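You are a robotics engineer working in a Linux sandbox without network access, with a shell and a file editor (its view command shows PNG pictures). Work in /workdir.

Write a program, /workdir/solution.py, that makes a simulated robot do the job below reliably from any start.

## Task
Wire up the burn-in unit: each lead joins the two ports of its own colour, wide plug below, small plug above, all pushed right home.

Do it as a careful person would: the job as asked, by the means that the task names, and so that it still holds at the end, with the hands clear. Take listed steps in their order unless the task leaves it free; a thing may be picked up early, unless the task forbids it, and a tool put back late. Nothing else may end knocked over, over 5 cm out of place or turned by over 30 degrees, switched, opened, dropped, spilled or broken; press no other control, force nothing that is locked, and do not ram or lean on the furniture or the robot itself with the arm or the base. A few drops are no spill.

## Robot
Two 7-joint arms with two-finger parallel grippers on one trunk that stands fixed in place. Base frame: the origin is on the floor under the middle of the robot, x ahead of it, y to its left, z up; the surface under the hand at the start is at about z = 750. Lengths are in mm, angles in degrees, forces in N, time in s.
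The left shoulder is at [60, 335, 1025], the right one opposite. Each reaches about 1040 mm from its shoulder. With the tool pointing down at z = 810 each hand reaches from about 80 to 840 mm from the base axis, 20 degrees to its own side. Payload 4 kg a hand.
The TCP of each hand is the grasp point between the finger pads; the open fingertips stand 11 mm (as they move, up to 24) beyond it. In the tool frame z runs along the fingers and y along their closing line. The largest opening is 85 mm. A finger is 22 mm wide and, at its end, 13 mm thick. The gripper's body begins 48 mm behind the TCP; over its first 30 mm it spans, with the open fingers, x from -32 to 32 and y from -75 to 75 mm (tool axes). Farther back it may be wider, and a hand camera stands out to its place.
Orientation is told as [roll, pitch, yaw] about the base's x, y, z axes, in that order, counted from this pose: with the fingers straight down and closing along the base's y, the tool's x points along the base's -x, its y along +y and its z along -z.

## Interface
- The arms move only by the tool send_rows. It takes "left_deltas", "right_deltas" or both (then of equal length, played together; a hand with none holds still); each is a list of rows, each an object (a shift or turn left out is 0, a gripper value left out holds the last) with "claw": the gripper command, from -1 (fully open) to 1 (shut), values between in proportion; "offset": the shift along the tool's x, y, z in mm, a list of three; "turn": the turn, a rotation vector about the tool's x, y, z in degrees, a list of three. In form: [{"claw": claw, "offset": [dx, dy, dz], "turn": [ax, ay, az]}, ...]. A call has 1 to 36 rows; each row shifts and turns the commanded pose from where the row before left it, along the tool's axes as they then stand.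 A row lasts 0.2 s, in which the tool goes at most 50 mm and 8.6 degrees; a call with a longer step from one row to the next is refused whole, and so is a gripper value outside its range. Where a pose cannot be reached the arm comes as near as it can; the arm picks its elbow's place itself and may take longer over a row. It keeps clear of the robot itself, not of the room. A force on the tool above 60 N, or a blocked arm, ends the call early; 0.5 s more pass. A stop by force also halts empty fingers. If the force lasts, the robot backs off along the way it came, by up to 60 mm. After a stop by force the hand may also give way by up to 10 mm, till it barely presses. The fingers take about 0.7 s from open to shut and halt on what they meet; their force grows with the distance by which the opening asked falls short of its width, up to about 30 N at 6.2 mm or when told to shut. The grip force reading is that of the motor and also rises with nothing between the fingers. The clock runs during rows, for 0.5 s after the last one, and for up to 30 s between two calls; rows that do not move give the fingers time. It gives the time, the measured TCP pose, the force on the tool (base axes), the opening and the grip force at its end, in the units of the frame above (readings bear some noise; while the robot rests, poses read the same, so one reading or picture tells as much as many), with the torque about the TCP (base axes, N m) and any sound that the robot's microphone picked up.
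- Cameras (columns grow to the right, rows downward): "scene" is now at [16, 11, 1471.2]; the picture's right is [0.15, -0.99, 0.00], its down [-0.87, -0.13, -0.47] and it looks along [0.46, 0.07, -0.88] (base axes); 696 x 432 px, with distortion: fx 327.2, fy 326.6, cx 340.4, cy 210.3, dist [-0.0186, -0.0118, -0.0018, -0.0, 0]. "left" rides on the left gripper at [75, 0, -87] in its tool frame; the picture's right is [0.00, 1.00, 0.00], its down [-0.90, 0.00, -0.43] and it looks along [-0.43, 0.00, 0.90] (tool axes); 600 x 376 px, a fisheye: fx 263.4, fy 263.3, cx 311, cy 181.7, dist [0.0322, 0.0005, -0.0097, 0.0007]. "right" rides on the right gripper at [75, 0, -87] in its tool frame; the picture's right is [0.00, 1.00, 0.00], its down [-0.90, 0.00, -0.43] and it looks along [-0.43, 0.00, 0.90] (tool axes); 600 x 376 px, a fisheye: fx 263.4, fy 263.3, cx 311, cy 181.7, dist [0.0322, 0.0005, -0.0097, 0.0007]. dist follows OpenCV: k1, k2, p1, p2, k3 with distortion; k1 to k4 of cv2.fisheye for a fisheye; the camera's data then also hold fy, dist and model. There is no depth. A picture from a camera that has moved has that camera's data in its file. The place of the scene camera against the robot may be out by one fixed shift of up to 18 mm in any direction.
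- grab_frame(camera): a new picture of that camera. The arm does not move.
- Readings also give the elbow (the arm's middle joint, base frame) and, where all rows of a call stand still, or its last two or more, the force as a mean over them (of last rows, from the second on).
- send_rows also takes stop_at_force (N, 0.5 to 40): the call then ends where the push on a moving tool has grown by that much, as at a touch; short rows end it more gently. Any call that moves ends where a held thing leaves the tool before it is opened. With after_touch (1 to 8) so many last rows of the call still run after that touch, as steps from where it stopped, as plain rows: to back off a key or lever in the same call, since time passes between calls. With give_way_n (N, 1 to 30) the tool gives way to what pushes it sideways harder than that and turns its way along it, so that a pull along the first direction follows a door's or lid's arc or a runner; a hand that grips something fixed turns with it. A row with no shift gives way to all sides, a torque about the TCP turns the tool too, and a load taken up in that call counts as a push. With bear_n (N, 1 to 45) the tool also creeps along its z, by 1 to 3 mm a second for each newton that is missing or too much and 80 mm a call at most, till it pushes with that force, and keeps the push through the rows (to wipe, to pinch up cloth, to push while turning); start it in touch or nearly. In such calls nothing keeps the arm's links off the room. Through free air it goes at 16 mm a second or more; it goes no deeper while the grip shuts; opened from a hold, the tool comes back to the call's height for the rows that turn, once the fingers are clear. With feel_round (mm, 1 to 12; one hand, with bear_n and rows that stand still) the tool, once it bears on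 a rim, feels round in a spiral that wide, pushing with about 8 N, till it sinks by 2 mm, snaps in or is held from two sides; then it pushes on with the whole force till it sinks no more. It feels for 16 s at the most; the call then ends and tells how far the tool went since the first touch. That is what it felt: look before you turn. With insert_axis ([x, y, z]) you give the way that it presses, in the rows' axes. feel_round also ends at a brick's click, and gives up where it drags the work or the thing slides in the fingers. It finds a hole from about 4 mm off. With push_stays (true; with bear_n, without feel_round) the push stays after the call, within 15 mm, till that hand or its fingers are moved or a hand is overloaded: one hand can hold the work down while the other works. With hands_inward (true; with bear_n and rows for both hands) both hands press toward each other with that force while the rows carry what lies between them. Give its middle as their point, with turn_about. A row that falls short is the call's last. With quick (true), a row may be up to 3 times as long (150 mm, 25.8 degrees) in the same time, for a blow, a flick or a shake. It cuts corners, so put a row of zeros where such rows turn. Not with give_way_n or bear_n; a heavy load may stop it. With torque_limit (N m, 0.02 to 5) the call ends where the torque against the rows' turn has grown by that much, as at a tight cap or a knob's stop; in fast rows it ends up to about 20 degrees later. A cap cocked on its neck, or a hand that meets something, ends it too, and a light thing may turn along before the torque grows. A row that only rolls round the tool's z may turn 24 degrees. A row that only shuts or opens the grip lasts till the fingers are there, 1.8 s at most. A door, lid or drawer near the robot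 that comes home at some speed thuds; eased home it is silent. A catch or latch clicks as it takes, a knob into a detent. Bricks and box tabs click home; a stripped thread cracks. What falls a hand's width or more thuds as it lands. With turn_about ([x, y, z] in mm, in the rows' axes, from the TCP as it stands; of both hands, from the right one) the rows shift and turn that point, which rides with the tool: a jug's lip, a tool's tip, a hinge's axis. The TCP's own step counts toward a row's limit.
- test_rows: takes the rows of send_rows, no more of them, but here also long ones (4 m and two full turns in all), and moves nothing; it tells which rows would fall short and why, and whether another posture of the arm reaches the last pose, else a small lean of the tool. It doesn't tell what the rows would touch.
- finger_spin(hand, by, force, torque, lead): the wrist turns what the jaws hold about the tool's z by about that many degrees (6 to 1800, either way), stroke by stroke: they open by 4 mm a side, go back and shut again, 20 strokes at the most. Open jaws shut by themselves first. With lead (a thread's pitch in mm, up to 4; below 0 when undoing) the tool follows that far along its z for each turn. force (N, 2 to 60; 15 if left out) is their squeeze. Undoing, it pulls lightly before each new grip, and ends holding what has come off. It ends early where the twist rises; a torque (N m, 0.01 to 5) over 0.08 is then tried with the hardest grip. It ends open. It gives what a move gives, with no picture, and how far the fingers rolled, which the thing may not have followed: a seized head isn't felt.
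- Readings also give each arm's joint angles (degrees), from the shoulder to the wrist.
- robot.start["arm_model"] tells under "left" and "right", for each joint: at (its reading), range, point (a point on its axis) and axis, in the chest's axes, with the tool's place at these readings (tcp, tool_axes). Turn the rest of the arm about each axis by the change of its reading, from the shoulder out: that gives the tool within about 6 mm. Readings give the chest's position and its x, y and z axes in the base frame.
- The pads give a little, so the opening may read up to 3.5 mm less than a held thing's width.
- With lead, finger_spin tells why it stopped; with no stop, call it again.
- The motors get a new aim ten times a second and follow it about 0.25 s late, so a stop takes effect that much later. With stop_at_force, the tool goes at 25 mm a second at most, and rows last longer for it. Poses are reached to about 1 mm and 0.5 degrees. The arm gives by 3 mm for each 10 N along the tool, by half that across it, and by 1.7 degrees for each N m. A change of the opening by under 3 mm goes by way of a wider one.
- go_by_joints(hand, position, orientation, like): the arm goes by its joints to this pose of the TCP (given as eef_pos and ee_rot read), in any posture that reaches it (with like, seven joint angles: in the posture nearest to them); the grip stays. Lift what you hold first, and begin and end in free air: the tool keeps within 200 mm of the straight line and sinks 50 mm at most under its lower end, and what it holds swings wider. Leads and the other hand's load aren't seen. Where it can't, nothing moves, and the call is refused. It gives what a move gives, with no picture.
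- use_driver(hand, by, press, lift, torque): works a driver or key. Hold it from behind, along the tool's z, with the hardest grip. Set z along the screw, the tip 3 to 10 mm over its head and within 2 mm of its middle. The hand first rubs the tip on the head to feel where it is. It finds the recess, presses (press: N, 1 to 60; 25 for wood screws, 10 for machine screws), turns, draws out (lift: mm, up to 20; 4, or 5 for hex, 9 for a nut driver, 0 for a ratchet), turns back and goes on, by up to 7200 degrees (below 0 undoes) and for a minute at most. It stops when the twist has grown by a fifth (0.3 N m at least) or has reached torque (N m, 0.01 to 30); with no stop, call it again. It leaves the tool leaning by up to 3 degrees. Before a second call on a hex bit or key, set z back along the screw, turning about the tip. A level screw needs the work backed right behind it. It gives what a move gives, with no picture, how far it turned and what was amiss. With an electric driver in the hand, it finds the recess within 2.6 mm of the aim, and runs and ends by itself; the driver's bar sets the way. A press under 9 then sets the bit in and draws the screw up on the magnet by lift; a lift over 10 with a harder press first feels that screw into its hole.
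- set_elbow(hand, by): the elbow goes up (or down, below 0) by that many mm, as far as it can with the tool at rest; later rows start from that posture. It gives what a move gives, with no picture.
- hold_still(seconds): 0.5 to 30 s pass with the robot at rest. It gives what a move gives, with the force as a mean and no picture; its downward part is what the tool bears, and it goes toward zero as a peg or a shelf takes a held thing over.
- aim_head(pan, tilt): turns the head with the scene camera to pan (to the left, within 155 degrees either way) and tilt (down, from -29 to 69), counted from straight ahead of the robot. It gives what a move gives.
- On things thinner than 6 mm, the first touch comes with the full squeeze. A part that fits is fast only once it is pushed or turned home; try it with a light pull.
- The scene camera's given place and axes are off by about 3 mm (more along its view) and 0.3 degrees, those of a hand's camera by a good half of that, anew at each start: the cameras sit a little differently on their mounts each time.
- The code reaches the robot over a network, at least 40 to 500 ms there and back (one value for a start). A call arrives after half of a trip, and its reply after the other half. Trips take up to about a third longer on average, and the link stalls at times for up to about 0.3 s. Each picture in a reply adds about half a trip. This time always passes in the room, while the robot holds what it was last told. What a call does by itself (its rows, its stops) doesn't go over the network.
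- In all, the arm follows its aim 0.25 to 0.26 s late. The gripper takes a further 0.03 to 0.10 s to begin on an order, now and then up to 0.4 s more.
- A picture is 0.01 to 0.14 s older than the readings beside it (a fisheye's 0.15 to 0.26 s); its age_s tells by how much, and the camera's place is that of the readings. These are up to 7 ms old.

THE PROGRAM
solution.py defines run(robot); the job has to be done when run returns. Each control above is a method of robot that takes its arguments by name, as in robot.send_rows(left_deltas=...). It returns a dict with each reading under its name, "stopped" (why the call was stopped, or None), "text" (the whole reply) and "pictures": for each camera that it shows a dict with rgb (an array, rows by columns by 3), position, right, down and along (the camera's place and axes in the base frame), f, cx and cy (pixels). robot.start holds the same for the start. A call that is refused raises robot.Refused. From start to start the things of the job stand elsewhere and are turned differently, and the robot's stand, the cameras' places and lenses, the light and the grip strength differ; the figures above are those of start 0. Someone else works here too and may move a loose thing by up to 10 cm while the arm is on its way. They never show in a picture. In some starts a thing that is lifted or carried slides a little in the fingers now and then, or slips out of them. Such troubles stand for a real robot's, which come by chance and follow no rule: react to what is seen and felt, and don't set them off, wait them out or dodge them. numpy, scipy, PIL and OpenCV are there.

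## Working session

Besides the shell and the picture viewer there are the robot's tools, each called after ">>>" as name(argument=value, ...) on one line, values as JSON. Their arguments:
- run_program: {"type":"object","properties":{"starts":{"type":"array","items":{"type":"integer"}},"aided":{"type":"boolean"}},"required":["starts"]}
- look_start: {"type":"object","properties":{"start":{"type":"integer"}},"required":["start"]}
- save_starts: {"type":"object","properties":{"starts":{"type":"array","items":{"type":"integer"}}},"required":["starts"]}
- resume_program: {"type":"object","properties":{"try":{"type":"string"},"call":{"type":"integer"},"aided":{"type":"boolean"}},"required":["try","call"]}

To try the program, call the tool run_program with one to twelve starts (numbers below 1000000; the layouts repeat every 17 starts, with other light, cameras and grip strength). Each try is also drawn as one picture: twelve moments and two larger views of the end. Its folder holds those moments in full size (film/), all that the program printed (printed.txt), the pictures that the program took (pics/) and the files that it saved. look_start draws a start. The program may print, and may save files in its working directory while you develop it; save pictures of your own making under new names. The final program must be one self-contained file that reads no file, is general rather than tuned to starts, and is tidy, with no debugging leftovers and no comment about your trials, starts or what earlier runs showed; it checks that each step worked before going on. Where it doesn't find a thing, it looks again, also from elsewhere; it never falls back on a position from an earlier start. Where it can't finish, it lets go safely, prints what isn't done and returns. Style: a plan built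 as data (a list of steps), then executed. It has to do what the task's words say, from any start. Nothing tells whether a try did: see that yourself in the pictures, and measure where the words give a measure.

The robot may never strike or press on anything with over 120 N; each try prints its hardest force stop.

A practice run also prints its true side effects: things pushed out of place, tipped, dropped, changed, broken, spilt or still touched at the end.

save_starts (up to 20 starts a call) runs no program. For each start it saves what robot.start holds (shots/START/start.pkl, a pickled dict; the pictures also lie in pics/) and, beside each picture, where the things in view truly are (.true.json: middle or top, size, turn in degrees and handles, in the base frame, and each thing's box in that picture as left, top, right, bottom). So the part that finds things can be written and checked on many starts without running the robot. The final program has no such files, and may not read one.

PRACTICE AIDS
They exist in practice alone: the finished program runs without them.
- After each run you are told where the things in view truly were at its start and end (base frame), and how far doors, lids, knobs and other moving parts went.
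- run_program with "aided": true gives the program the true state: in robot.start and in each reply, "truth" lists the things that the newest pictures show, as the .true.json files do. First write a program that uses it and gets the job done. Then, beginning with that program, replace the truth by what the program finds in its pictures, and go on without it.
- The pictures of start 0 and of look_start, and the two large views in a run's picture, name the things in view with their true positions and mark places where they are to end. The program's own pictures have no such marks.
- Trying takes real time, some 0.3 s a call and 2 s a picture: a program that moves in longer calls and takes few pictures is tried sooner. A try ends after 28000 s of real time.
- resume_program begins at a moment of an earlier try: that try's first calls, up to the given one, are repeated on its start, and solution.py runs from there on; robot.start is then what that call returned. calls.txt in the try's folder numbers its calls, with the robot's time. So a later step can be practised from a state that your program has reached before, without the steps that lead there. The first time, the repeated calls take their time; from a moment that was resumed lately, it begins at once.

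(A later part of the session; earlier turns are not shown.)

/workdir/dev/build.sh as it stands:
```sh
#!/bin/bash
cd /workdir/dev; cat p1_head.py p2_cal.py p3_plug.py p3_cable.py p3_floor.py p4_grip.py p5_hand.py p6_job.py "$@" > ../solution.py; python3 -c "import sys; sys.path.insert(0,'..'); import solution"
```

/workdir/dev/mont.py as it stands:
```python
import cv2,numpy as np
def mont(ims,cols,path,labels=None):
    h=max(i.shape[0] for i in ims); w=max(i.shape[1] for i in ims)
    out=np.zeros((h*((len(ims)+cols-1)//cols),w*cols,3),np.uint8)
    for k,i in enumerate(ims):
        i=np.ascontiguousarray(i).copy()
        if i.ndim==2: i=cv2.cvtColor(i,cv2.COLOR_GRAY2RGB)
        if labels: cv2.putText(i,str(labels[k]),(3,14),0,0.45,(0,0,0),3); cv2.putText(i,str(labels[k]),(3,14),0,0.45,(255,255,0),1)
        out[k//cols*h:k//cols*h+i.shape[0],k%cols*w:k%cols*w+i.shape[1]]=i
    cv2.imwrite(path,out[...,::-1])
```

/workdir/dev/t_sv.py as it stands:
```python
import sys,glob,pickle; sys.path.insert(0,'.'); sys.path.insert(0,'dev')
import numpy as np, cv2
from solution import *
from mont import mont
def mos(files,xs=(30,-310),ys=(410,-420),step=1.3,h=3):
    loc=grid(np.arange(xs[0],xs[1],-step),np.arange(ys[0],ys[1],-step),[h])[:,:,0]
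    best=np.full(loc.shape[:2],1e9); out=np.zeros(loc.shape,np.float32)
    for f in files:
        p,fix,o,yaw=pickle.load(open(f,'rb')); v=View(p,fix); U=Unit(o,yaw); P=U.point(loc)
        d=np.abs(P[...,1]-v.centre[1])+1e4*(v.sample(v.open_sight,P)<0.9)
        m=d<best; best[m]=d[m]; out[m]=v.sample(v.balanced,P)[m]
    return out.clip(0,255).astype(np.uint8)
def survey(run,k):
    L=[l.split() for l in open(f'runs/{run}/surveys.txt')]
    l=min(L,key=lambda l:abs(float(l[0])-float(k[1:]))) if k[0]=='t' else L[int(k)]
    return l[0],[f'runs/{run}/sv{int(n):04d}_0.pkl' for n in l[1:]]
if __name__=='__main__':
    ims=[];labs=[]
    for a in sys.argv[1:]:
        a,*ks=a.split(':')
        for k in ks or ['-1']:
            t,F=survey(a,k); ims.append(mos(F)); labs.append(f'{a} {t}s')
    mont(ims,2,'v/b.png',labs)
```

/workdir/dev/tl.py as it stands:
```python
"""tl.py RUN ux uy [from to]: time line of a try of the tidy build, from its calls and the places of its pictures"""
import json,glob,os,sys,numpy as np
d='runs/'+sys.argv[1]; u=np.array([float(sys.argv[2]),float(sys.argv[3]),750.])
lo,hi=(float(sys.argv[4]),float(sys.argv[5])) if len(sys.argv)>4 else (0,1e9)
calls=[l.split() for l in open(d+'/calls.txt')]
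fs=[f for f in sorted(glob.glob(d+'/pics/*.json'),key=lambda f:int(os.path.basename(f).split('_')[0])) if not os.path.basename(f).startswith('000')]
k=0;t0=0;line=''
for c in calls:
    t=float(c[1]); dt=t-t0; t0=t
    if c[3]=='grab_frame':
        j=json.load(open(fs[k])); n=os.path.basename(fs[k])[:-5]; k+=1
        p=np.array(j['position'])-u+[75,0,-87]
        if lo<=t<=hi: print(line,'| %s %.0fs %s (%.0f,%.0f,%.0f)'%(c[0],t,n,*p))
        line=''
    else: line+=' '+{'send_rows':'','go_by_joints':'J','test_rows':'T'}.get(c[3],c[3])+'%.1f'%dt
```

>>> run_program(starts=[2088,2078])

```text
start 2088: the program ran to its end; ended at 2229 s after 965 calls; force stops 0; side effects: none; picture: runs/038_start2088/film.png
truly, at the start (base frame, mm): red test lead middle [278.0, 171.0, 752.0]; red wide plug middle [387.0, 201.0, 754.0], turned -85.0 degrees; red small plug middle [391.0, 161.0, 753.0], turned -85.0 degrees; black test lead middle [202.0, -11.0, 750.0]; black wide plug middle [312.0, 18.0, 754.0], turned -85.0 degrees; black small plug middle [315.0, -22.0, 753.0], turned -85.0 degrees; white test lead middle [336.0, 34.0, 753.0]; white wide plug middle [449.0, 36.0, 754.0], turned -101.0 degrees; white small plug middle [441.0, -4.0, 753.0], turned -101.0 degrees; orange test lead middle [319.0, -81.0, 754.0]; orange wide plug middle [426.0, -44.0, 754.0], turned -88.0 degrees; orange small plug middle [433.0, -80.0, 753.0], turned -81.0 degrees; yellow test lead middle [328.0, -111.0, 753.0]; yellow wide plug middle [438.0, -142.0, 754.0], turned -112.0 degrees; yellow small plug middle [419.0, -177.0, 753.0], turned -116.0 degrees; purple test lead middle [293.0, -280.0, 752.0]
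truly, at the end (base frame, mm): red test lead middle [424.0, 134.0, 793.0]; red wide plug middle [482.0, 65.0, 782.0], turned -90.0 degrees; red small plug middle [538.0, 135.0, 842.0], turned -90.0 degrees; black test lead middle [415.0, -68.0, 785.0]; black wide plug middle [482.0, -5.0, 782.0], turned -90.0 degrees; black small plug middle [538.0, -75.0, 842.0], turned -90.0 degrees; white test lead middle [414.0, 45.0, 784.0]; white wide plug middle [482.0, 135.0, 782.0], turned -90.0 degrees; white small plug middle [538.0, -4.0, 842.0], turned -90.0 degrees; orange test lead middle [429.0, -212.0, 793.0]; orange wide plug middle [483.0, -145.0, 782.0], turned -90.0 degrees; orange small plug middle [538.0, -285.0, 842.0], turned -90.0 degrees; yellow test lead middle [424.0, 14.0, 783.0]; yellow wide plug middle [483.0, -75.0, 782.0], turned 90.0 degrees; yellow small plug middle [538.0, 65.0, 842.0], turned 90.0 degrees; purple test lead middle [422.0, -309.0, 794.0]
All leads are plugged in.

start 2078: the program ran to its end; ended at 2077 s after 890 calls; force stops 0; side effects: none; picture: runs/038_start2078/film.png
truly, at the start (base frame, mm): red test lead middle [455.0, 218.0, 752.0]; red wide plug middle [559.0, 263.0, 754.0], turned -77.0 degrees; red small plug middle [568.0, 224.0, 753.0], turned -77.0 degrees; black test lead middle [401.0, 92.0, 752.0]; black wide plug middle [497.0, 153.0, 754.0], turned -68.0 degrees; black small plug middle [512.0, 116.0, 753.0], turned -68.0 degrees; white test lead middle [479.0, 112.0, 755.0]; white wide plug middle [590.0, 99.0, 754.0], turned -107.0 degrees; white small plug middle [579.0, 61.0, 753.0], turned -107.0 degrees; orange test lead middle [436.0, -56.0, 753.0]; orange wide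 plug middle [535.0, 5.0, 754.0], turned -66.0 degrees; orange small plug middle [543.0, -31.0, 753.0], turned -69.0 degrees; yellow test lead middle [464.0, -111.0, 753.0]; yellow wide plug middle [575.0, -96.0, 754.0], turned -89.0 degrees; yellow small plug middle [575.0, -136.0, 753.0], turned -92.0 degrees; purple test lead middle [431.0, -221.0, 752.0]
truly, at the end (base frame, mm): red test lead middle [576.0, 185.0, 790.0]; red wide plug middle [632.0, 115.0, 782.0], turned -90.0 degrees; red small plug middle [688.0, 185.0, 842.0], turned -90.0 degrees; black test lead middle [565.0, -19.0, 785.0]; black wide plug middle [633.0, 45.0, 782.0], turned -90.0 degrees; black small plug middle [688.0, -24.0, 842.0], turned -90.0 degrees; white test lead middle [564.0, 97.0, 785.0]; white wide plug middle [632.0, 185.0, 782.0], turned -90.0 degrees; white small plug middle [688.0, 45.0, 842.0], turned -90.0 degrees; orange test lead middle [565.0, -185.0, 785.0]; orange wide plug middle [632.0, -95.0, 782.0], turned -90.0 degrees; orange small plug middle [688.0, -235.0, 842.0], turned -90.0 degrees; yellow test lead middle [588.0, 64.0, 784.0]; yellow wide plug middle [633.0, -25.0, 782.0], turned -90.0 degrees; yellow small plug middle [688.0, 115.0, 842.0], turned -90.0 degrees; purple test lead middle [574.0, -264.0, 788.0]
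All leads are plugged in.
```

```bash
cd /workdir; for s in 2088 2078; do grep -v -E "drag|seats" runs/038_start$s/log.txt | cut -c1-140; echo; done; python3 dev/t_sv.py 038_start2088:t850:t1150:t1400:t1650
```

```text
[33 80s] unit True (489.7,-110.2,750.0) -0.10 wrbyobpgrywbbgop
[47 106s] order ['green', 'purple', 'orange', 'blue', 'yellow', 'black', 'white', 'red'] row ['green', 'blue', 'purple', 'yellow', 'orange',
[106 200s]     ! r []    (-157,-180,24) (1,-0,-0)
[154 272s]     ! l []    (-238,255,24) (-1,-0,-0)
[196 344s]     ! r []    (-269,80,24) (-1,1,0)
[373 641s] ex12 gre w (-179,-295,4) y-9 p0 r0 | r lay b4 c0.0 top510/0 >(-90,45) h-80 C0.0 ok w16.4
[402 711s] ex13 gre s (-127,40,3) y111 p-0 r0 | r plug b4 c0.3 ok w12.4
[443 794s] ex14 pur w (-168,-119,4) y-4 p0 r0 | r lay b4 c0.3 top580/16 >(-90,105) h-80 C0.3 ok w16.1
[471 895s] ex15 pur s (-115,121,3) y98 p-0 r0 | r plug b4 c0.0 ok w12.5
[509 984s] ex16 ora w (-180,51,4) y-9 p0 r0 | r lay b4 sl-12 c0.5 top580/16 >(-105,240) h-80 C0.5 ok w16.0
[546 1107s] ex17 ora s (-116,260,3) y104 p-0 r0 | r plug b4 c0.7 ok w12.6
[591 1199s] ex18 blu w (-169,-203,4) y-2 p0 r0 | r lay b4 c0.0 top545/16 >(-90,180) h-80 C0.0 ok w16.0
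[631 1331s] ex19 blu s (-112,198,3) y104 p-0 r0 | r plug b4 c0.3 ok w12.7
[671 1422s] ex20 yel w (-183,41,4) y-41 p0 r0 | r lay b4 sl30 c0.9 top580/16 >(-210,-180) h60 C0.9 ok w15.8
[705 1530s] ex21 yel s (-189,-156,3) y-98 p0 r0 | r plug b4 sl-12 c0.4 ok w12.5
[749 1632s] ex22 bla w (-192,174,4) y14 p-0 r0 | r lay b9 c0.2 top580/16 >(-195,-135) h60 C0.3 ok w15.8
[777 1734s]     ! r []    (-195,-141,24) (1,1,-0)
[779 1736s] ex23 bla s (-198,-145,3) y-118 p0 r0 sc0.65 | r plug b4 c0.3 ok w12.6
[820 1830s] ex24 whi w (-181,206,4) y-13 p0 r0 | r lay b4 c0.0 top580/32 >(-195,-0) h70 C0.0 ok w15.9
[851 1932s] ex25 whi s (-189,-13,3) y-107 p0 r0 | r plug b4 c0.7 ok w12.4
[892 2016s] ex26 red w (-165,314,4) y-10 p0 r0 | l lay b4 sl30 c1.2 top580/16 >(-165,-45) h100 C1.4 ok w16.2
[932 2153s] ex27 red s (-153,1,3) y-79 p0 r0 | l plug b4 z4 c0.2 ok w12.5

[33 77s] unit True (639.7,-60.1,750.0) -0.03 wrbyobpgrywbbgop
[47 103s] order ['green', 'purple', 'orange', 'blue', 'yellow', 'black', 'white', 'red'] row ['green', 'blue', 'purple', 'yellow', 'orange',
[250 424s] ex9 gre w (-160,-292,4) y10 p-0 r0 | r lay b4 sl12 c0.5 top580/16 >(-90,-0) h-80 C0.6 ok w15.9
[275 489s] ex10 gre s (-128,-11,3) y122 p-0 r0 | r plug b4 sl-24 c1.5 ok w12.3
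[312 567s] ex11 pur w (-165,-123,4) y-5 p0 r0 | r lay b4 sl-24 c0.6 top580/16 >(-90,105) h-80 C0.8 ok w15.9
[343 668s] ex12 pur s (-104,125,3) y95 p-0 r0 | r plug b4 c0.0 ok w12.5
[389 758s] ex15 orange (-255,26,5) nothing
[413 808s] NOT FOUND orange small
[421 824s] ex13 ora w (-163,51,4) y7 p-0 r0 | r lay b13 sl-18 z4 c2.5 top580/32 >(-180,-300) h70 C2.5 ok w16.0
[451 928s] ex16 ora s (-189,-285,3) y-108 p0 r0 | r plug b9 c0.6 ok w12.7
[523 1071s] ex18 blu w (-193,-170,4) y-14 p0 r0 | r lay b4 c0.0 top580/16 >(-210,-300) h60 C0.0 ok w15.8
[551 1166s] ex19 blu s (-206,-316,5) y-103 p2 r-3 | r plug b4 c0.3 ok w12.5
[590 1255s] ex20 yel w (-172,17,4) y20 p-0 r0 | r lay b4 c0.2 top580/32 >(-225,-180) h70 C0.3 ok w15.7
[622 1369s] ex21 yel s (-216,-188,3) y-105 p0 r0 | l plug b4 c0.6 ok w12.8
[661 1458s] ex22 bla w (-172,237,4) y35 p-0 r0 sc0.59 | l lay b4 sl12 c1.0 top580/16 >(-225,-45) h60 C1.2 ok w16.0
[663 1474s]     ! l ['heard: thud']  (-176,233,367) (0,-0,-1)
[695 1574s] ex23 bla s (-224,-68,3) y-104 p0 r0 | r plug b4 c0.3 ok w12.4
[730 1645s] ex25 white (-233,302,5) nothing
[746 1671s] ex26 whi w (-237,164,4) y-102 p0 r0 | l lay b4 c0.3 top580/16 >(-210,15) h60 C0.3 ok w16.0
[779 1788s] ex27 whi s (-216,4,3) y-117 p0 r0 | l plug b4 c0.4 ok w12.5
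[821 1870s] ex28 red w (-160,320,4) y-6 p0 r0 | l lay b4 sl-24 c0.8 top580/16 >(-225,15) h70 C0.9 ok w16.3
[858 2001s] ex29 red s (-214,4,3) y-101 p0 r0 | l plug b4 c0.3 ok w12.6
```

View /workdir/v/b.png

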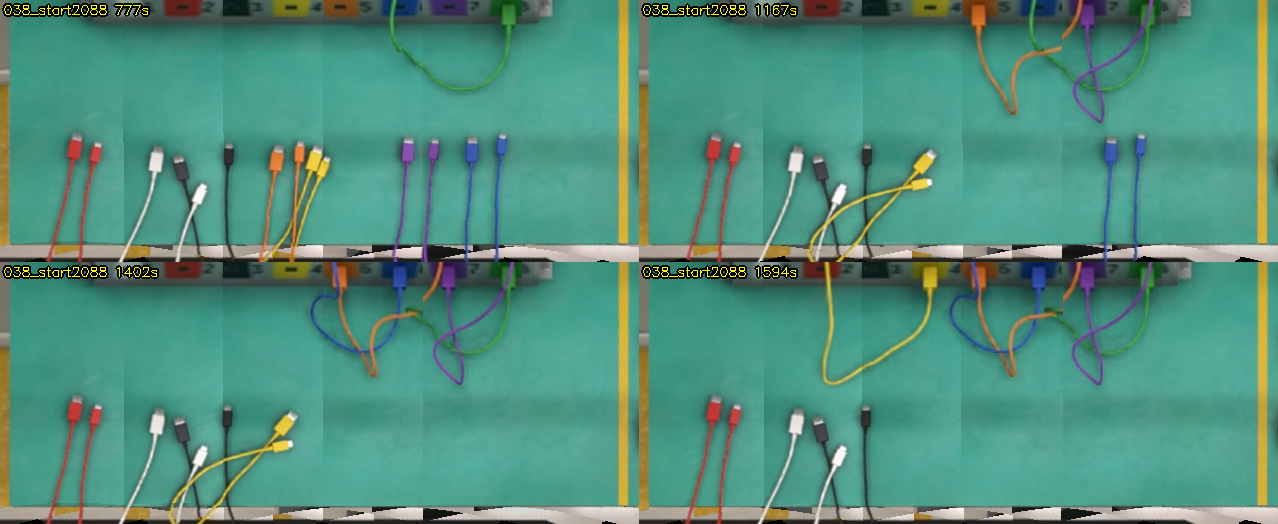

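```bash
cd /workdir && dev/build.sh && mkdir -p dev/v9 && cp solution.py dev/p*.py dev/v9/ && awk 'length>120{print FILENAME": "FNR}' solution.py; python3 -m pyflakes solution.py 2>&1 | head; python3 - <<'E'
import ast,re,collections
s=open('/workdir/solution.py').read(); t=ast.parse(s)
names=[n.name for n in ast.walk(t) if isinstance(n,(ast.FunctionDef,ast.ClassDef))]+[x.id for n in t.body if isinstance(n,ast.Assign) for tt in n.targets for x in ast.walk(tt) if isinstance(x,ast.Name)]
print('used once:',[n for n in set(names) if len(re.findall(r'\b%s\b'%n,s))<2])
E
grep -n -E "open\(|pickle|imwrite|truth|_log" solution.py; diff dev/v8/solution.py solution.py | grep -c '^[<>]'; md5sum solution.py; head -10 solution.py
```

```text
python3.13: No module named pyflakes
used once: []
84
56c0951c34ab23998cb09b6667e19098  solution.py
"""Wire up the burn-in unit: every lead into the two ports of its colour.

The head camera finds the unit, and the hand cameras measure it and read its labels.
The plan is a list of steps. The leads are first drawn apart into lanes. Then each
in turn is lifted clear of the others by one plug, laid out, and plugged in at both
ends; a plug that has come to stand on edge passes from one hand to the other to be
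turned flat. A plug counts as in when it is heard to snap, and at the end every port
is looked at, and what is loose or missing is put right.
Lengths are in mm, angles in degrees and forces in N, in the base frame.
"""
```

>>> run_program(starts=[2105,2122,2079,2096,2086,2090,2074,2083,2084,2077,2081,2087])

```text
start 2105: the program ran to its end; ended at 2394 s after 969 calls; force stops 0; side effects: none; picture: runs/039_start2105/film.png
truly, at the start (base frame, mm): red test lead middle [278.0, 171.0, 752.0]; red wide plug middle [387.0, 201.0, 754.0], turned -85.0 degrees; red small plug middle [391.0, 161.0, 753.0], turned -85.0 degrees; black test lead middle [202.0, -11.0, 750.0]; black wide plug middle [312.0, 18.0, 754.0], turned -85.0 degrees; black small plug middle [315.0, -22.0, 753.0], turned -85.0 degrees; white test lead middle [336.0, 34.0, 753.0]; white wide plug middle [449.0, 36.0, 754.0], turned -101.0 degrees; white small plug middle [441.0, -4.0, 753.0], turned -101.0 degrees; orange test lead middle [319.0, -81.0, 754.0]; orange wide plug middle [426.0, -44.0, 754.0], turned -88.0 degrees; orange small plug middle [433.0, -80.0, 753.0], turned -81.0 degrees; yellow test lead middle [328.0, -111.0, 753.0]; yellow wide plug middle [438.0, -142.0, 754.0], turned -112.0 degrees; yellow small plug middle [419.0, -177.0, 753.0], turned -116.0 degrees; purple test lead middle [293.0, -280.0, 752.0]
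truly, at the end (base frame, mm): red test lead middle [425.0, 135.0, 792.0]; red wide plug middle [482.0, 65.0, 782.0], turned -90.0 degrees; red small plug middle [538.0, 135.0, 842.0], turned -90.0 degrees; black test lead middle [422.0, -49.0, 787.0]; black wide plug middle [483.0, -5.0, 782.0], turned -90.0 degrees; black small plug middle [538.0, -74.0, 842.0], turned -90.0 degrees; white test lead middle [413.0, 47.0, 785.0]; white wide plug middle [482.0, 135.0, 782.0], turned -90.0 degrees; white small plug middle [538.0, -4.0, 842.0], turned -90.0 degrees; orange test lead middle [439.0, -203.0, 788.0]; orange wide plug middle [482.0, -145.0, 782.0], turned -89.0 degrees; orange small plug middle [538.0, -285.0, 842.0], turned -90.0 degrees; yellow test lead middle [457.0, -24.0, 785.0]; yellow wide plug middle [483.0, -75.0, 782.0], turned -90.0 degrees; yellow small plug middle [538.0, 66.0, 842.0], turned 90.0 degrees; purple test lead middle [421.0, -311.0, 794.0]
All leads are plugged in.

start 2122: the program ran to its end; ended at 2477 s after 1016 calls; force stops 0; side effects: none; picture: runs/039_start2122/film.png
truly, at the start (base frame, mm): red test lead middle [278.0, 171.0, 752.0]; red wide plug middle [387.0, 201.0, 754.0], turned -85.0 degrees; red small plug middle [391.0, 161.0, 753.0], turned -85.0 degrees; black test lead middle [202.0, -11.0, 750.0]; black wide plug middle [312.0, 18.0, 754.0], turned -85.0 degrees; black small plug middle [315.0, -22.0, 753.0], turned -85.0 degrees; white test lead middle [336.0, 34.0, 753.0]; white wide plug middle [449.0, 36.0, 754.0], turned -101.0 degrees; white small plug middle [441.0, -4.0, 753.0], turned -101.0 degrees; orange test lead middle [319.0, -81.0, 754.0]; orange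 wide plug middle [426.0, -44.0, 754.0], turned -88.0 degrees; orange small plug middle [433.0, -80.0, 753.0], turned -81.0 degrees; yellow test lead middle [328.0, -111.0, 753.0]; yellow wide plug middle [438.0, -142.0, 754.0], turned -112.0 degrees; yellow small plug middle [419.0, -177.0, 753.0], turned -116.0 degrees; purple test lead middle [293.0, -280.0, 752.0]
truly, at the end (base frame, mm): red test lead middle [419.0, 135.0, 795.0]; red wide plug middle [481.0, 67.0, 781.0], turned -97.0 degrees; red small plug middle [538.0, 136.0, 842.0], turned -90.0 degrees; black test lead middle [414.0, -66.0, 784.0]; black wide plug middle [483.0, -5.0, 782.0], turned -90.0 degrees; black small plug middle [538.0, -75.0, 842.0], turned -90.0 degrees; white test lead middle [414.0, 46.0, 784.0]; white wide plug middle [482.0, 135.0, 782.0], turned -90.0 degrees; white small plug middle [538.0, -5.0, 842.0], turned -90.0 degrees; orange test lead middle [443.0, -207.0, 782.0]; orange wide plug middle [483.0, -145.0, 782.0], turned -90.0 degrees; orange small plug middle [538.0, -285.0, 842.0], turned -90.0 degrees; yellow test lead middle [467.0, 12.0, 781.0]; yellow wide plug middle [483.0, -75.0, 782.0], turned 90.0 degrees; yellow small plug middle [538.0, 65.0, 842.0], turned 91.0 degrees; purple test lead middle [423.0, -306.0, 791.0]
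All leads are plugged in.

start 2079: the program ran to its end; ended at 2792 s after 1281 calls; force stops 0; side effects: none; picture: runs/039_start2079/film.png
truly, at the start (base frame, mm): red test lead middle [392.0, 367.0, 752.0]; red wide plug middle [505.0, 373.0, 754.0], turned -97.0 degrees; red small plug middle [500.0, 333.0, 753.0], turned -97.0 degrees; black test lead middle [334.0, 287.0, 752.0]; black wide plug middle [447.0, 281.0, 754.0], turned -103.0 degrees; black small plug middle [438.0, 242.0, 753.0], turned -103.0 degrees; white test lead middle [326.0, 170.0, 753.0]; white wide plug middle [423.0, 218.0, 754.0], turned 125.0 degrees; white small plug middle [436.0, 158.0, 755.0], turned 79.0 degrees; orange test lead middle [379.0, 125.0, 752.0]; orange wide plug middle [491.0, 144.0, 754.0], turned -90.0 degrees; orange small plug middle [489.0, 104.0, 753.0], turned -90.0 degrees; yellow test lead middle [367.0, -21.0, 754.0]; yellow wide plug middle [476.0, 9.0, 754.0], turned -90.0 degrees; yellow small plug middle [480.0, -34.0, 754.0], turned -83.0 degrees; purple test lead middle [397.0, -25.0, 753.0]
truly, at the end (base frame, mm): red test lead middle [468.0, 252.0, 789.0]; red wide plug middle [532.0, 215.0, 782.0], turned -90.0 degrees; red small plug middle [588.0, 285.0, 842.0], turned -90.0 degrees; black test lead middle [465.0, 81.0, 784.0]; black wide plug middle [533.0, 145.0, 782.0], turned -90.0 degrees; black small plug middle [588.0, 75.0, 842.0], turned -90.0 degrees; white test lead middle [475.0, 191.0, 792.0]; white wide plug middle [532.0, 285.0, 782.0], turned 90.0 degrees; white small plug middle [588.0, 145.0, 842.0], turned 90.0 degrees; orange test lead middle [504.0, -45.0, 791.0]; orange wide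 plug middle [532.0, 5.0, 782.0], turned -89.0 degrees; orange small plug middle [588.0, -135.0, 842.0], turned 90.0 degrees; yellow test lead middle [469.0, 142.0, 792.0]; yellow wide plug middle [532.0, 75.0, 782.0], turned 90.0 degrees; yellow small plug middle [588.0, 215.0, 842.0], turned -90.0 degrees; purple test lead middle [491.0, -207.0, 791.0]
All leads are plugged in.

start 2096: the program ran to its end; ended at 2485 s after 1120 calls; force stops 0; side effects: none; picture: runs/039_start2096/film.png
truly, at the start (base frame, mm): red test lead middle [392.0, 367.0, 752.0]; red wide plug middle [505.0, 373.0, 754.0], turned -97.0 degrees; red small plug middle [500.0, 333.0, 753.0], turned -97.0 degrees; black test lead middle [334.0, 287.0, 752.0]; black wide plug middle [447.0, 281.0, 754.0], turned -103.0 degrees; black small plug middle [438.0, 242.0, 753.0], turned -103.0 degrees; white test lead middle [326.0, 170.0, 753.0]; white wide plug middle [423.0, 218.0, 754.0], turned 125.0 degrees; white small plug middle [436.0, 158.0, 755.0], turned 79.0 degrees; orange test lead middle [379.0, 125.0, 752.0]; orange wide plug middle [491.0, 144.0, 754.0], turned -90.0 degrees; orange small plug middle [489.0, 104.0, 753.0], turned -90.0 degrees; yellow test lead middle [367.0, -21.0, 754.0]; yellow wide plug middle [476.0, 9.0, 754.0], turned -90.0 degrees; yellow small plug middle [480.0, -34.0, 754.0], turned -83.0 degrees; purple test lead middle [397.0, -25.0, 753.0]
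truly, at the end (base frame, mm): red test lead middle [493.0, 235.0, 781.0]; red wide plug middle [533.0, 215.0, 782.0], turned -90.0 degrees; red small plug middle [588.0, 285.0, 842.0], turned -90.0 degrees; black test lead middle [465.0, 80.0, 785.0]; black wide plug middle [533.0, 145.0, 782.0], turned -90.0 degrees; black small plug middle [588.0, 75.0, 842.0], turned -90.0 degrees; white test lead middle [475.0, 191.0, 784.0]; white wide plug middle [532.0, 285.0, 782.0], turned 91.0 degrees; white small plug middle [588.0, 145.0, 842.0], turned 90.0 degrees; orange test lead middle [468.0, -90.0, 784.0]; orange wide plug middle [533.0, 5.0, 782.0], turned -90.0 degrees; orange small plug middle [588.0, -135.0, 842.0], turned -90.0 degrees; yellow test lead middle [475.0, 164.0, 777.0]; yellow wide plug middle [533.0, 75.0, 782.0], turned 90.0 degrees; yellow small plug middle [588.0, 215.0, 842.0], turned 90.0 degrees; purple test lead middle [489.0, -129.0, 788.0]
All leads are plugged in.

start 2086: the program ran to its end; ended at 2611 s after 1234 calls; force stops 0; side effects: none; picture: runs/039_start2086/film.png
truly, at the start (base frame, mm): red test lead middle [300.0, 234.0, 752.0]; red wide plug middle [410.0, 261.0, 754.0], turned -86.0 degrees; red small plug middle [413.0, 221.0, 753.0], turned -86.0 degrees; black test lead middle [379.0, 285.0, 753.0]; black wide plug middle [492.0, 279.0, 754.0], turned -106.0 degrees; black small plug middle [481.0, 240.0, 753.0], turned -106.0 degrees; white test lead middle [313.0, 132.0, 752.0]; white wide plug middle [415.0, 182.0, 754.0], turned -74.0 degrees; white small plug middle [426.0, 144.0, 753.0], turned -74.0 degrees; orange test lead middle [375.0, 53.0, 752.0]; orange wide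 plug middle [479.0, 98.0, 754.0], turned -77.0 degrees; orange small plug middle [488.0, 60.0, 753.0], turned -77.0 degrees; yellow test lead middle [366.0, -17.0, 752.0]; yellow wide plug middle [477.0, 4.0, 754.0], turned -89.0 degrees; yellow small plug middle [478.0, -36.0, 753.0], turned -89.0 degrees; purple test lead middle [377.0, -134.0, 752.0]
truly, at the end (base frame, mm): red test lead middle [485.0, 279.0, 793.0]; red wide plug middle [532.0, 215.0, 782.0], turned -90.0 degrees; red small plug middle [588.0, 285.0, 842.0], turned 90.0 degrees; black test lead middle [464.0, 82.0, 785.0]; black wide plug middle [532.0, 145.0, 782.0], turned -90.0 degrees; black small plug middle [588.0, 76.0, 842.0], turned -90.0 degrees; white test lead middle [466.0, 191.0, 785.0]; white wide plug middle [532.0, 285.0, 782.0], turned -90.0 degrees; white small plug middle [588.0, 145.0, 842.0], turned -90.0 degrees; orange test lead middle [465.0, -86.0, 784.0]; orange wide plug middle [533.0, 5.0, 782.0], turned -90.0 degrees; orange small plug middle [588.0, -134.0, 842.0], turned -90.0 degrees; yellow test lead middle [508.0, 168.0, 777.0]; yellow wide plug middle [532.0, 75.0, 782.0], turned -90.0 degrees; yellow small plug middle [587.0, 214.0, 842.0], turned -86.0 degrees; purple test lead middle [481.0, -142.0, 797.0]
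All leads are plugged in.

start 2090: the program ran to its end; ended at 2831 s after 1273 calls; force stops 0; side effects: ds dome was pushed out of place; picture: runs/039_start2090/film.png
truly, at the start (base frame, mm): red test lead middle [405.0, 295.0, 752.0]; red wide plug middle [518.0, 284.0, 754.0], turned -105.0 degrees; red small plug middle [507.0, 246.0, 753.0], turned -105.0 degrees; black test lead middle [367.0, 192.0, 752.0]; black wide plug middle [480.0, 181.0, 754.0], turned -106.0 degrees; black small plug middle [470.0, 142.0, 753.0], turned -106.0 degrees; white test lead middle [383.0, 117.0, 752.0]; white wide plug middle [495.0, 100.0, 754.0], turned -109.0 degrees; white small plug middle [482.0, 62.0, 753.0], turned -109.0 degrees; orange test lead middle [385.0, 14.0, 752.0]; orange wide plug middle [496.0, -10.0, 754.0], turned -112.0 degrees; orange small plug middle [481.0, -47.0, 753.0], turned -112.0 degrees; yellow test lead middle [378.0, -121.0, 752.0]; yellow wide plug middle [479.0, -97.0, 754.0], turned -70.0 degrees; yellow small plug middle [493.0, -134.0, 753.0], turned -70.0 degrees; purple test lead middle [321.0, -160.0, 752.0]
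truly, at the end (base frame, mm): red test lead middle [475.0, 185.0, 792.0]; red wide plug middle [533.0, 115.0, 782.0], turned -90.0 degrees; red small plug middle [588.0, 185.0, 842.0], turned -90.0 degrees; black test lead middle [465.0, -18.0, 785.0]; black wide plug middle [533.0, 45.0, 782.0], turned -90.0 degrees; black small plug middle [588.0, -25.0, 842.0], turned -90.0 degrees; white test lead middle [465.0, 94.0, 784.0]; white wide plug middle [533.0, 185.0, 782.0], turned -90.0 degrees; white small plug middle [588.0, 45.0, 842.0], turned -90.0 degrees; orange test lead middle [467.0, -190.0, 784.0]; orange wide plug middle [533.0, -95.0, 782.0], turned -90.0 degrees; orange small plug middle [588.0, -235.0, 842.0], turned -90.0 degrees; yellow test lead middle [483.0, 58.0, 784.0]; yellow wide plug middle [532.0, -25.0, 782.0], turned -90.0 degrees; yellow small plug middle [588.0, 115.0, 842.0], turned -89.0 degrees; purple test lead middle [477.0, -249.0, 787.0]
Not done: these plugs are not right home: purple small

start 2074: the program ran to its end; ended at 1944 s after 942 calls; force stops 0; side effects: none; picture: runs/039_start2074/film.png
truly, at the start (base frame, mm): red test lead middle [240.0, 340.0, 752.0]; red wide plug middle [352.0, 356.0, 754.0], turned -92.0 degrees; red small plug middle [351.0, 316.0, 753.0], turned -92.0 degrees; black test lead middle [336.0, 344.0, 754.0]; black wide plug middle [447.0, 325.0, 754.0], turned -113.0 degrees; black small plug middle [431.0, 288.0, 753.0], turned -113.0 degrees; white test lead middle [331.0, 195.0, 752.0]; white wide plug middle [435.0, 229.0, 754.0], turned -75.0 degrees; white small plug middle [446.0, 190.0, 753.0], turned -75.0 degrees; orange test lead middle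 [284.0, 146.0, 752.0]; orange wide plug middle [395.0, 168.0, 754.0], turned -89.0 degrees; orange small plug middle [396.0, 128.0, 753.0], turned -89.0 degrees; yellow test lead middle [296.0, 58.0, 752.0]; yellow wide plug middle [404.0, 94.0, 754.0], turned -82.0 degrees; yellow small plug middle [410.0, 54.0, 753.0], turned -82.0 degrees; purple test lead middle [256.0, -46.0, 752.0]
truly, at the end (base frame, mm): red test lead middle [426.0, 335.0, 790.0]; red wide plug middle [483.0, 265.0, 782.0], turned -90.0 degrees; red small plug middle [538.0, 335.0, 842.0], turned -90.0 degrees; black test lead middle [417.0, 130.0, 783.0]; black wide plug middle [483.0, 195.0, 782.0], turned -90.0 degrees; black small plug middle [538.0, 125.0, 842.0], turned -90.0 degrees; white test lead middle [414.0, 250.0, 784.0]; white wide plug middle [483.0, 335.0, 782.0], turned -90.0 degrees; white small plug middle [538.0, 195.0, 842.0], turned -90.0 degrees; orange test lead middle [415.0, -35.0, 786.0]; orange wide plug middle [482.0, 55.0, 782.0], turned -90.0 degrees; orange small plug middle [538.0, -85.0, 842.0], turned -90.0 degrees; yellow test lead middle [436.0, 212.0, 786.0]; yellow wide plug middle [483.0, 125.0, 782.0], turned -90.0 degrees; yellow small plug middle [538.0, 265.0, 842.0], turned -89.0 degrees; purple test lead middle [425.0, -110.0, 787.0]
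All leads are plugged in.

start 2083: the program ran to its end; ended at 2117 s after 980 calls; force stops 0; side effects: none; picture: runs/039_start2083/film.png
truly, at the start (base frame, mm): red test lead middle [429.0, 264.0, 752.0]; red wide plug middle [539.0, 289.0, 754.0], turned -87.0 degrees; red small plug middle [541.0, 249.0, 753.0], turned -87.0 degrees; black test lead middle [431.0, 187.0, 752.0]; black wide plug middle [542.0, 211.0, 754.0], turned -88.0 degrees; black small plug middle [543.0, 171.0, 753.0], turned -88.0 degrees; white test lead middle [403.0, 121.0, 752.0]; white wide plug middle [513.0, 93.0, 754.0], turned -114.0 degrees; white small plug middle [497.0, 57.0, 753.0], turned -114.0 degrees; orange test lead middle [377.0, -76.0, 753.0]; orange wide plug middle [478.0, -25.0, 754.0], turned -72.0 degrees; orange small plug middle [488.0, -55.0, 754.0], turned -72.0 degrees; yellow test lead middle [437.0, -109.0, 753.0]; yellow wide plug middle [548.0, -93.0, 754.0], turned -91.0 degrees; yellow small plug middle [548.0, -133.0, 753.0], turned -91.0 degrees; purple test lead middle [445.0, -189.0, 752.0]
truly, at the end (base frame, mm): red test lead middle [527.0, 186.0, 791.0]; red wide plug middle [582.0, 115.0, 782.0], turned -90.0 degrees; red small plug middle [638.0, 185.0, 842.0], turned -90.0 degrees; black test lead middle [516.0, -20.0, 785.0]; black wide plug middle [582.0, 45.0, 782.0], turned -90.0 degrees; black small plug middle [638.0, -24.0, 842.0], turned -90.0 degrees; white test lead middle [515.0, 94.0, 784.0]; white wide plug middle [582.0, 185.0, 781.0], turned -90.0 degrees; white small plug middle [638.0, 46.0, 842.0], turned -90.0 degrees; orange test lead middle [516.0, -188.0, 784.0]; orange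 wide plug middle [583.0, -95.0, 782.0], turned -90.0 degrees; orange small plug middle [638.0, -235.0, 842.0], turned -90.0 degrees; yellow test lead middle [536.0, 63.0, 784.0]; yellow wide plug middle [583.0, -24.0, 782.0], turned -90.0 degrees; yellow small plug middle [638.0, 115.0, 842.0], turned -90.0 degrees; purple test lead middle [575.0, -268.0, 812.0]
All leads are plugged in.

start 2084: the program ran to its end; ended at 2397 s after 1020 calls; force stops 0; side effects: none; picture: runs/039_start2084/film.png
truly, at the start (base frame, mm): red test lead middle [320.0, 282.0, 752.0]; red wide plug middle [432.0, 296.0, 754.0], turned -93.0 degrees; red small plug middle [430.0, 256.0, 753.0], turned -93.0 degrees; black test lead middle [329.0, 210.0, 752.0]; black wide plug middle [443.0, 204.0, 754.0], turned -103.0 degrees; black small plug middle [434.0, 165.0, 753.0], turned -103.0 degrees; white test lead middle [267.0, 44.0, 752.0]; white wide plug middle [370.0, 91.0, 754.0], turned -76.0 degrees; white small plug middle [380.0, 53.0, 753.0], turned -76.0 degrees; orange test lead middle [339.0, 7.0, 752.0]; orange wide plug middle [440.0, 64.0, 754.0], turned -82.0 degrees; orange small plug middle [446.0, 24.0, 753.0], turned -82.0 degrees; yellow test lead middle [307.0, -105.0, 752.0]; yellow wide plug middle [420.0, -97.0, 754.0], turned -96.0 degrees; yellow small plug middle [416.0, -136.0, 753.0], turned -96.0 degrees; purple test lead middle [290.0, -213.0, 752.0]
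truly, at the end (base frame, mm): red test lead middle [424.0, 184.0, 792.0]; red wide plug middle [482.0, 115.0, 782.0], turned -90.0 degrees; red small plug middle [538.0, 185.0, 842.0], turned -90.0 degrees; black test lead middle [414.0, -18.0, 784.0]; black wide plug middle [482.0, 45.0, 782.0], turned -90.0 degrees; black small plug middle [538.0, -25.0, 842.0], turned -90.0 degrees; white test lead middle [415.0, 94.0, 784.0]; white wide plug middle [482.0, 185.0, 782.0], turned -90.0 degrees; white small plug middle [538.0, 46.0, 842.0], turned -90.0 degrees; orange test lead middle [417.0, -197.0, 789.0]; orange wide plug middle [483.0, -95.0, 782.0], turned -90.0 degrees; orange small plug middle [538.0, -235.0, 842.0], turned -90.0 degrees; yellow test lead middle [437.0, 64.0, 783.0]; yellow wide plug middle [483.0, -25.0, 782.0], turned -90.0 degrees; yellow small plug middle [538.0, 115.0, 842.0], turned -90.0 degrees; purple test lead middle [425.0, -258.0, 789.0]
All leads are plugged in.

start 2077: the program ran to its end; ended at 1924 s after 952 calls; force stops 0; side effects: none; picture: runs/039_start2077/film.png
truly, at the start (base frame, mm): red test lead middle [361.0, 395.0, 752.0]; red wide plug middle [472.0, 417.0, 754.0], turned -89.0 degrees; red small plug middle [473.0, 377.0, 753.0], turned -89.0 degrees; black test lead middle [425.0, 352.0, 752.0]; black wide plug middle [541.0, 354.0, 754.0], turned -122.0 degrees; black small plug middle [520.0, 320.0, 753.0], turned -122.0 degrees; white test lead middle [388.0, 237.0, 752.0]; white wide plug middle [498.0, 264.0, 754.0], turned -86.0 degrees; white small plug middle [501.0, 224.0, 753.0], turned -86.0 degrees; orange test lead middle [372.0, 123.0, 752.0]; orange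 wide plug middle [485.0, 132.0, 754.0], turned -96.0 degrees; orange small plug middle [481.0, 92.0, 753.0], turned -96.0 degrees; yellow test lead middle [444.0, 52.0, 752.0]; yellow wide plug middle [541.0, 111.0, 754.0], turned -70.0 degrees; yellow small plug middle [554.0, 74.0, 753.0], turned -70.0 degrees; purple test lead middle [380.0, -76.0, 752.0]
truly, at the end (base frame, mm): red test lead middle [524.0, 334.0, 792.0]; red wide plug middle [582.0, 265.0, 782.0], turned -90.0 degrees; red small plug middle [638.0, 335.0, 842.0], turned -90.0 degrees; black test lead middle [529.0, 107.0, 788.0]; black wide plug middle [583.0, 195.0, 782.0], turned -90.0 degrees; black small plug middle [638.0, 125.0, 842.0], turned -90.0 degrees; white test lead middle [514.0, 245.0, 782.0]; white wide plug middle [583.0, 335.0, 782.0], turned -90.0 degrees; white small plug middle [636.0, 195.0, 841.0], turned -90.0 degrees; orange test lead middle [516.0, -39.0, 783.0]; orange wide plug middle [582.0, 55.0, 781.0], turned -90.0 degrees; orange small plug middle [638.0, -85.0, 842.0], turned -90.0 degrees; yellow test lead middle [544.0, 213.0, 782.0]; yellow wide plug middle [582.0, 125.0, 782.0], turned -90.0 degrees; yellow small plug middle [638.0, 265.0, 842.0], turned -90.0 degrees; purple test lead middle [530.0, -94.0, 791.0]
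All leads are plugged in.

start 2081: the program ran to its end; ended at 2611 s after 1145 calls; force stops 0; side effects: none; picture: runs/039_start2081/film.png
truly, at the start (base frame, mm): red test lead middle [259.0, 408.0, 752.0]; red wide plug middle [362.0, 362.0, 754.0], turned -124.0 degrees; red small plug middle [340.0, 329.0, 753.0], turned -124.0 degrees; black test lead middle [288.0, 206.0, 753.0]; black wide plug middle [381.0, 275.0, 754.0], turned -62.0 degrees; black small plug middle [394.0, 237.0, 753.0], turned -63.0 degrees; white test lead middle [247.0, 138.0, 752.0]; white wide plug middle [355.0, 158.0, 754.0], turned -94.0 degrees; white small plug middle [361.0, 119.0, 753.0], turned -91.0 degrees; orange test lead middle [337.0, 141.0, 754.0]; orange wide plug middle [448.0, 143.0, 754.0], turned -100.0 degrees; orange small plug middle [442.0, 103.0, 753.0], turned -100.0 degrees; yellow test lead middle [303.0, 42.0, 752.0]; yellow wide plug middle [410.0, 5.0, 754.0], turned -119.0 degrees; yellow small plug middle [391.0, -30.0, 753.0], turned -119.0 degrees; purple test lead middle [280.0, -146.0, 753.0]
truly, at the end (base frame, mm): red test lead middle [425.0, 284.0, 792.0]; red wide plug middle [483.0, 215.0, 782.0], turned -90.0 degrees; red small plug middle [538.0, 285.0, 842.0], turned -90.0 degrees; black test lead middle [417.0, 77.0, 787.0]; black wide plug middle [483.0, 145.0, 782.0], turned -90.0 degrees; black small plug middle [538.0, 75.0, 842.0], turned -90.0 degrees; white test lead middle [415.0, 196.0, 784.0]; white wide plug middle [483.0, 285.0, 782.0], turned -90.0 degrees; white small plug middle [538.0, 145.0, 842.0], turned -90.0 degrees; orange test lead middle [416.0, -83.0, 783.0]; orange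 wide plug middle [483.0, 5.0, 782.0], turned -90.0 degrees; orange small plug middle [538.0, -135.0, 842.0], turned -90.0 degrees; yellow test lead middle [441.0, 160.0, 783.0]; yellow wide plug middle [483.0, 75.0, 782.0], turned -90.0 degrees; yellow small plug middle [538.0, 215.0, 842.0], turned -90.0 degrees; purple test lead middle [426.0, -157.0, 784.0]
All leads are plugged in.

start 2087: the program ran to its end; ended at 3192 s after 1415 calls; force stops 0; side effects: none; picture: runs/039_start2087/film.png
truly, at the start (base frame, mm): red test lead middle [309.0, 301.0, 752.0]; red wide plug middle [396.0, 373.0, 754.0], turned -61.0 degrees; red small plug middle [416.0, 338.0, 753.0], turned -61.0 degrees; black test lead middle [285.0, 203.0, 752.0]; black wide plug middle [403.0, 215.0, 754.0], turned -96.0 degrees; black small plug middle [387.0, 166.0, 754.0], turned -89.0 degrees; white test lead middle [367.0, 178.0, 752.0]; white wide plug middle [477.0, 205.0, 754.0], turned -88.0 degrees; white small plug middle [480.0, 163.0, 753.0], turned -85.0 degrees; orange test lead middle [358.0, 65.0, 753.0]; orange wide plug middle [469.0, 88.0, 754.0], turned -84.0 degrees; orange small plug middle [470.0, 49.0, 753.0], turned -90.0 degrees; yellow test lead middle [356.0, 16.0, 753.0]; yellow wide plug middle [467.0, 25.0, 754.0], turned -103.0 degrees; yellow small plug middle [465.0, -25.0, 753.0], turned -95.0 degrees; purple test lead middle [301.0, -27.0, 753.0]
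truly, at the end (base frame, mm): red test lead middle [480.0, 286.0, 787.0]; red wide plug middle [533.0, 215.0, 782.0], turned -90.0 degrees; red small plug middle [588.0, 285.0, 842.0], turned -90.0 degrees; black test lead middle [466.0, 92.0, 785.0]; black wide plug middle [533.0, 145.0, 782.0], turned 90.0 degrees; black small plug middle [588.0, 75.0, 842.0], turned -90.0 degrees; white test lead middle [486.0, 200.0, 783.0]; white wide plug middle [533.0, 285.0, 782.0], turned 90.0 degrees; white small plug middle [588.0, 145.0, 842.0], turned 90.0 degrees; orange test lead middle [466.0, -87.0, 784.0]; orange wide plug middle [533.0, 5.0, 782.0], turned -90.0 degrees; orange small plug middle [588.0, -135.0, 842.0], turned -90.0 degrees; yellow test lead middle [488.0, 164.0, 789.0]; yellow wide plug middle [532.0, 75.0, 782.0], turned -90.0 degrees; yellow small plug middle [588.0, 215.0, 842.0], turned -90.0 degrees; purple test lead middle [496.0, -126.0, 785.0]
All leads are plugged in.
```

```bash
cd /workdir; md5sum solution.py dev/v9/solution.py; python3 dev/tl.py 039_start2090 540 -60 2050 9000 | cut -c1-170
```

```text
56c0951c34ab23998cb09b6667e19098  solution.py
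56c0951c34ab23998cb09b6667e19098  dev/v9/solution.py
 T1.5 4.5 4.9 1.1 1.9 1.1 1.4 6.1 8.1 5.0 2.6 1.2 3.4 1.7 1.5 1.3 J4.5 1.4 | 920 2083s 986_right (-132,-334,226)
 2.3 | 922 2085s 988_right (-134,-208,228)
 2.2 | 924 2088s 990_right (-137,-74,225)
 2.3 | 926 2091s 992_right (-132,56,225)
 J5.7 J4.4 1.6 | 930 2103s 996_left (-137,186,226)
 2.4 | 932 2106s 998_left (-137,314,226)
 2.7 | 934 2109s 1000_left (-84,212,135)
 1.8 | 936 2111s 1002_left (-84,135,133)
 1.9 | 938 2113s 1004_left (-141,173,137)
 T3.5 T0.3 1.6 4.9 1.1 1.1 2.0 1.1 1.5 8.2 8.1 8.1 8.1 8.1 8.1 8.1 1.6 3.4 5.0 1.0 1.1 1.2 4.2 1.3 1.6 1.5 1.3 J4.8 J5.4 1.5 | 969 2222s 1036_right (-133,55,227)
 J5.8 J5.8 1.9 | 973 2236s 1041_left (-160,56,133)
 1.9 | 975 2239s 1043_left (-162,-21,135)
 2.0 | 977 2241s 1045_left (-220,21,136)
 T1.4 3.9 4.9 1.2 1.1 1.0 1.7 1.1 1.3 6.0 8.1 3.3 2.5 1.0 3.5 1.3 1.5 2.8 | 996 2289s 1064_left (-138,316,223)
 2.2 | 998 2292s 1066_left (-137,187,223)
 J4.9 J5.4 1.5 | 1002 2304s 1070_right (-134,54,226)
 2.2 | 1004 2307s 1072_right (-132,-75,225)
 2.2 | 1006 2309s 1074_right (-134,-203,224)
 2.2 | 1008 2312s 1076_right (-134,-334,228)
 J3.8 J2.9 1.9 | 1012 2321s 1080_left (-127,388,134)
 1.8 | 1014 2323s 1082_left (-126,311,132)
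 1.9 | 1016 2325s 1084_left (-186,352,135)
 T2.6 T0.4 T0.4 T0.4 T0.4 T0.4 1.3 J2.8 J7.9 T0.3 2.0 4.9 1.1 1.1 2.0 1.9 1.6 8.0 8.1 8.0 8.1 8.1 8.1 8.2 1.5 4.5 6.1 1.1 3.9 1.7 1.6 1.5 2.8 | 1050 2439s 1119_right (-13
 J4.7 J6.3 1.9 | 1054 2452s 1123_left (-157,12,135)
 1.9 | 1056 2454s 1125_left (-159,-62,135)
 1.9 | 1058 2456s 1127_left (-217,-27,136)
 T1.5 3.9 4.9 1.1 1.1 1.2 1.9 1.0 1.3 6.0 8.2 7.7 2.5 1.3 3.5 1.3 1.4 1.4 J4.7 J3.6 2.1 | 1080 2519s 1150_right (68,-245,159)
 1.8 | 1082 2521s 1152_right (67,-174,157)
 2.2 2.7 1.1 1.9 1.3 1.5 1.4 1.3 1.5 | 1092 2536s 1162_right (65,-244,162)
 1.8 | 1094 2538s 1164_right (67,-176,162)
 2.2 2.8 1.2 1.0 1.1 1.9 1.5 1.3 1.6 1.3 1.5 | 1106 2556s 1176_right (71,-244,158)
 1.9 | 1108 2558s 1178_right (68,-171,159)
 1.4 1.8 | 1111 2562s 1181_right (66,-106,160)
 1.8 | 1113 2564s 1183_right (65,-36,164)
 1.7 J5.3 J5.5 2.2 | 1118 2579s 1188_left (63,37,159)
 1.8 | 1120 2581s 1190_left (63,105,158)
 1.4 1.7 | 1123 2585s 1193_left (62,177,162)
 1.9 | 1125 2587s 1195_left (66,247,162)
 1.7 J4.7 J3.6 2.1 | 1130 2600s 1200_right (64,-243,163)
 1.9 | 1132 2602s 1202_right (66,-174,164)
 2.0 2.5 1.1 1.1 1.1 1.9 1.3 1.5 1.5 1.3 1.5 | 1144 2619s 1215_right (67,-246,161)
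 2.0 | 1146 2621s 1217_right (65,-175,162)
 2.0 2.7 1.2 1.6 1.3 1.5 1.5 1.2 1.6 | 1156 2636s 1227_right (68,-243,163)
 1.9 | 1158 2639s 1229_right (67,-174,163)
 2.0 | 1160 2641s 1231_right (65,-103,160)
 1.8 | 1162 2643s 1233_right (68,-34,161)
 1.8 J5.2 J5.5 2.1 | 1167 2658s 1238_left (63,38,161)
 1.9 | 1169 2660s 1240_left (64,109,158)
 1.5 1.6 | 1172 2664s 1243_left (65,176,160)
 1.9 | 1174 2666s 1245_left (65,245,158)
 1.7 J4.8 J3.7 2.0 | 1179 2679s 1250_right (67,-247,161)
 1.9 | 1181 2681s 1252_right (68,-175,162)
 2.0 2.8 1.4 1.1 1.2 1.7 1.2 1.5 1.6 1.3 1.4 | 1193 2698s 1264_right (68,-245,160)
 1.8 | 1195 2701s 1266_right (65,-176,159)
 2.1 2.6 2.0 1.5 1.5 1.4 1.3 1.4 | 1204 2715s 1275_right (68,-244,158)
 1.9 | 1206 2717s 1277_right (66,-174,162)
 2.0 | 1208 2720s 1279_right (66,-104,161)
 1.8 | 1210 2722s 1281_right (66,-33,161)
 1.7 J5.3 J5.4 2.1 | 1215 2737s 1286_left (64,34,157)
 1.8 | 1217 2739s 1288_left (62,106,160)
 1.4 1.7 | 1220 2742s 1291_left (65,174,162)
 1.9 | 1222 2744s 1293_left (64,247,161)
 1.6 J4.7 J3.7 2.1 | 1227 2757s 1299_right (70,-245,162)
 1.8 | 1229 2759s 1301_right (70,-172,163)
 2.3 2.7 1.1 2.0 1.5 1.5 1.6 1.4 1.5 | 1239 2775s 1311_right (66,-244,161)
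 1.9 | 1241 2777s 1313_right (67,-172,163)
 2.2 2.8 1.2 1.0 1.7 1.3 1.3 1.5 1.3 1.4 | 1252 2794s 1324_right (65,-244,162)
 1.9 | 1254 2796s 1326_right (66,-174,160)
 1.4 1.7 | 1257 2799s 1329_right (65,-104,158)
 1.8 | 1259 2801s 1331_right (67,-34,158)
 1.7 J5.2 J5.5 2.2 | 1264 2816s 1336_left (65,37,157)
 1.9 | 1266 2819s 1338_left (64,106,158)
 1.4 1.7 | 1269 2822s 1341_left (61,176,161)
 1.9 | 1271 2824s 1343_left (64,244,162)
```

View /workdir/runs/039_start2090/film.png

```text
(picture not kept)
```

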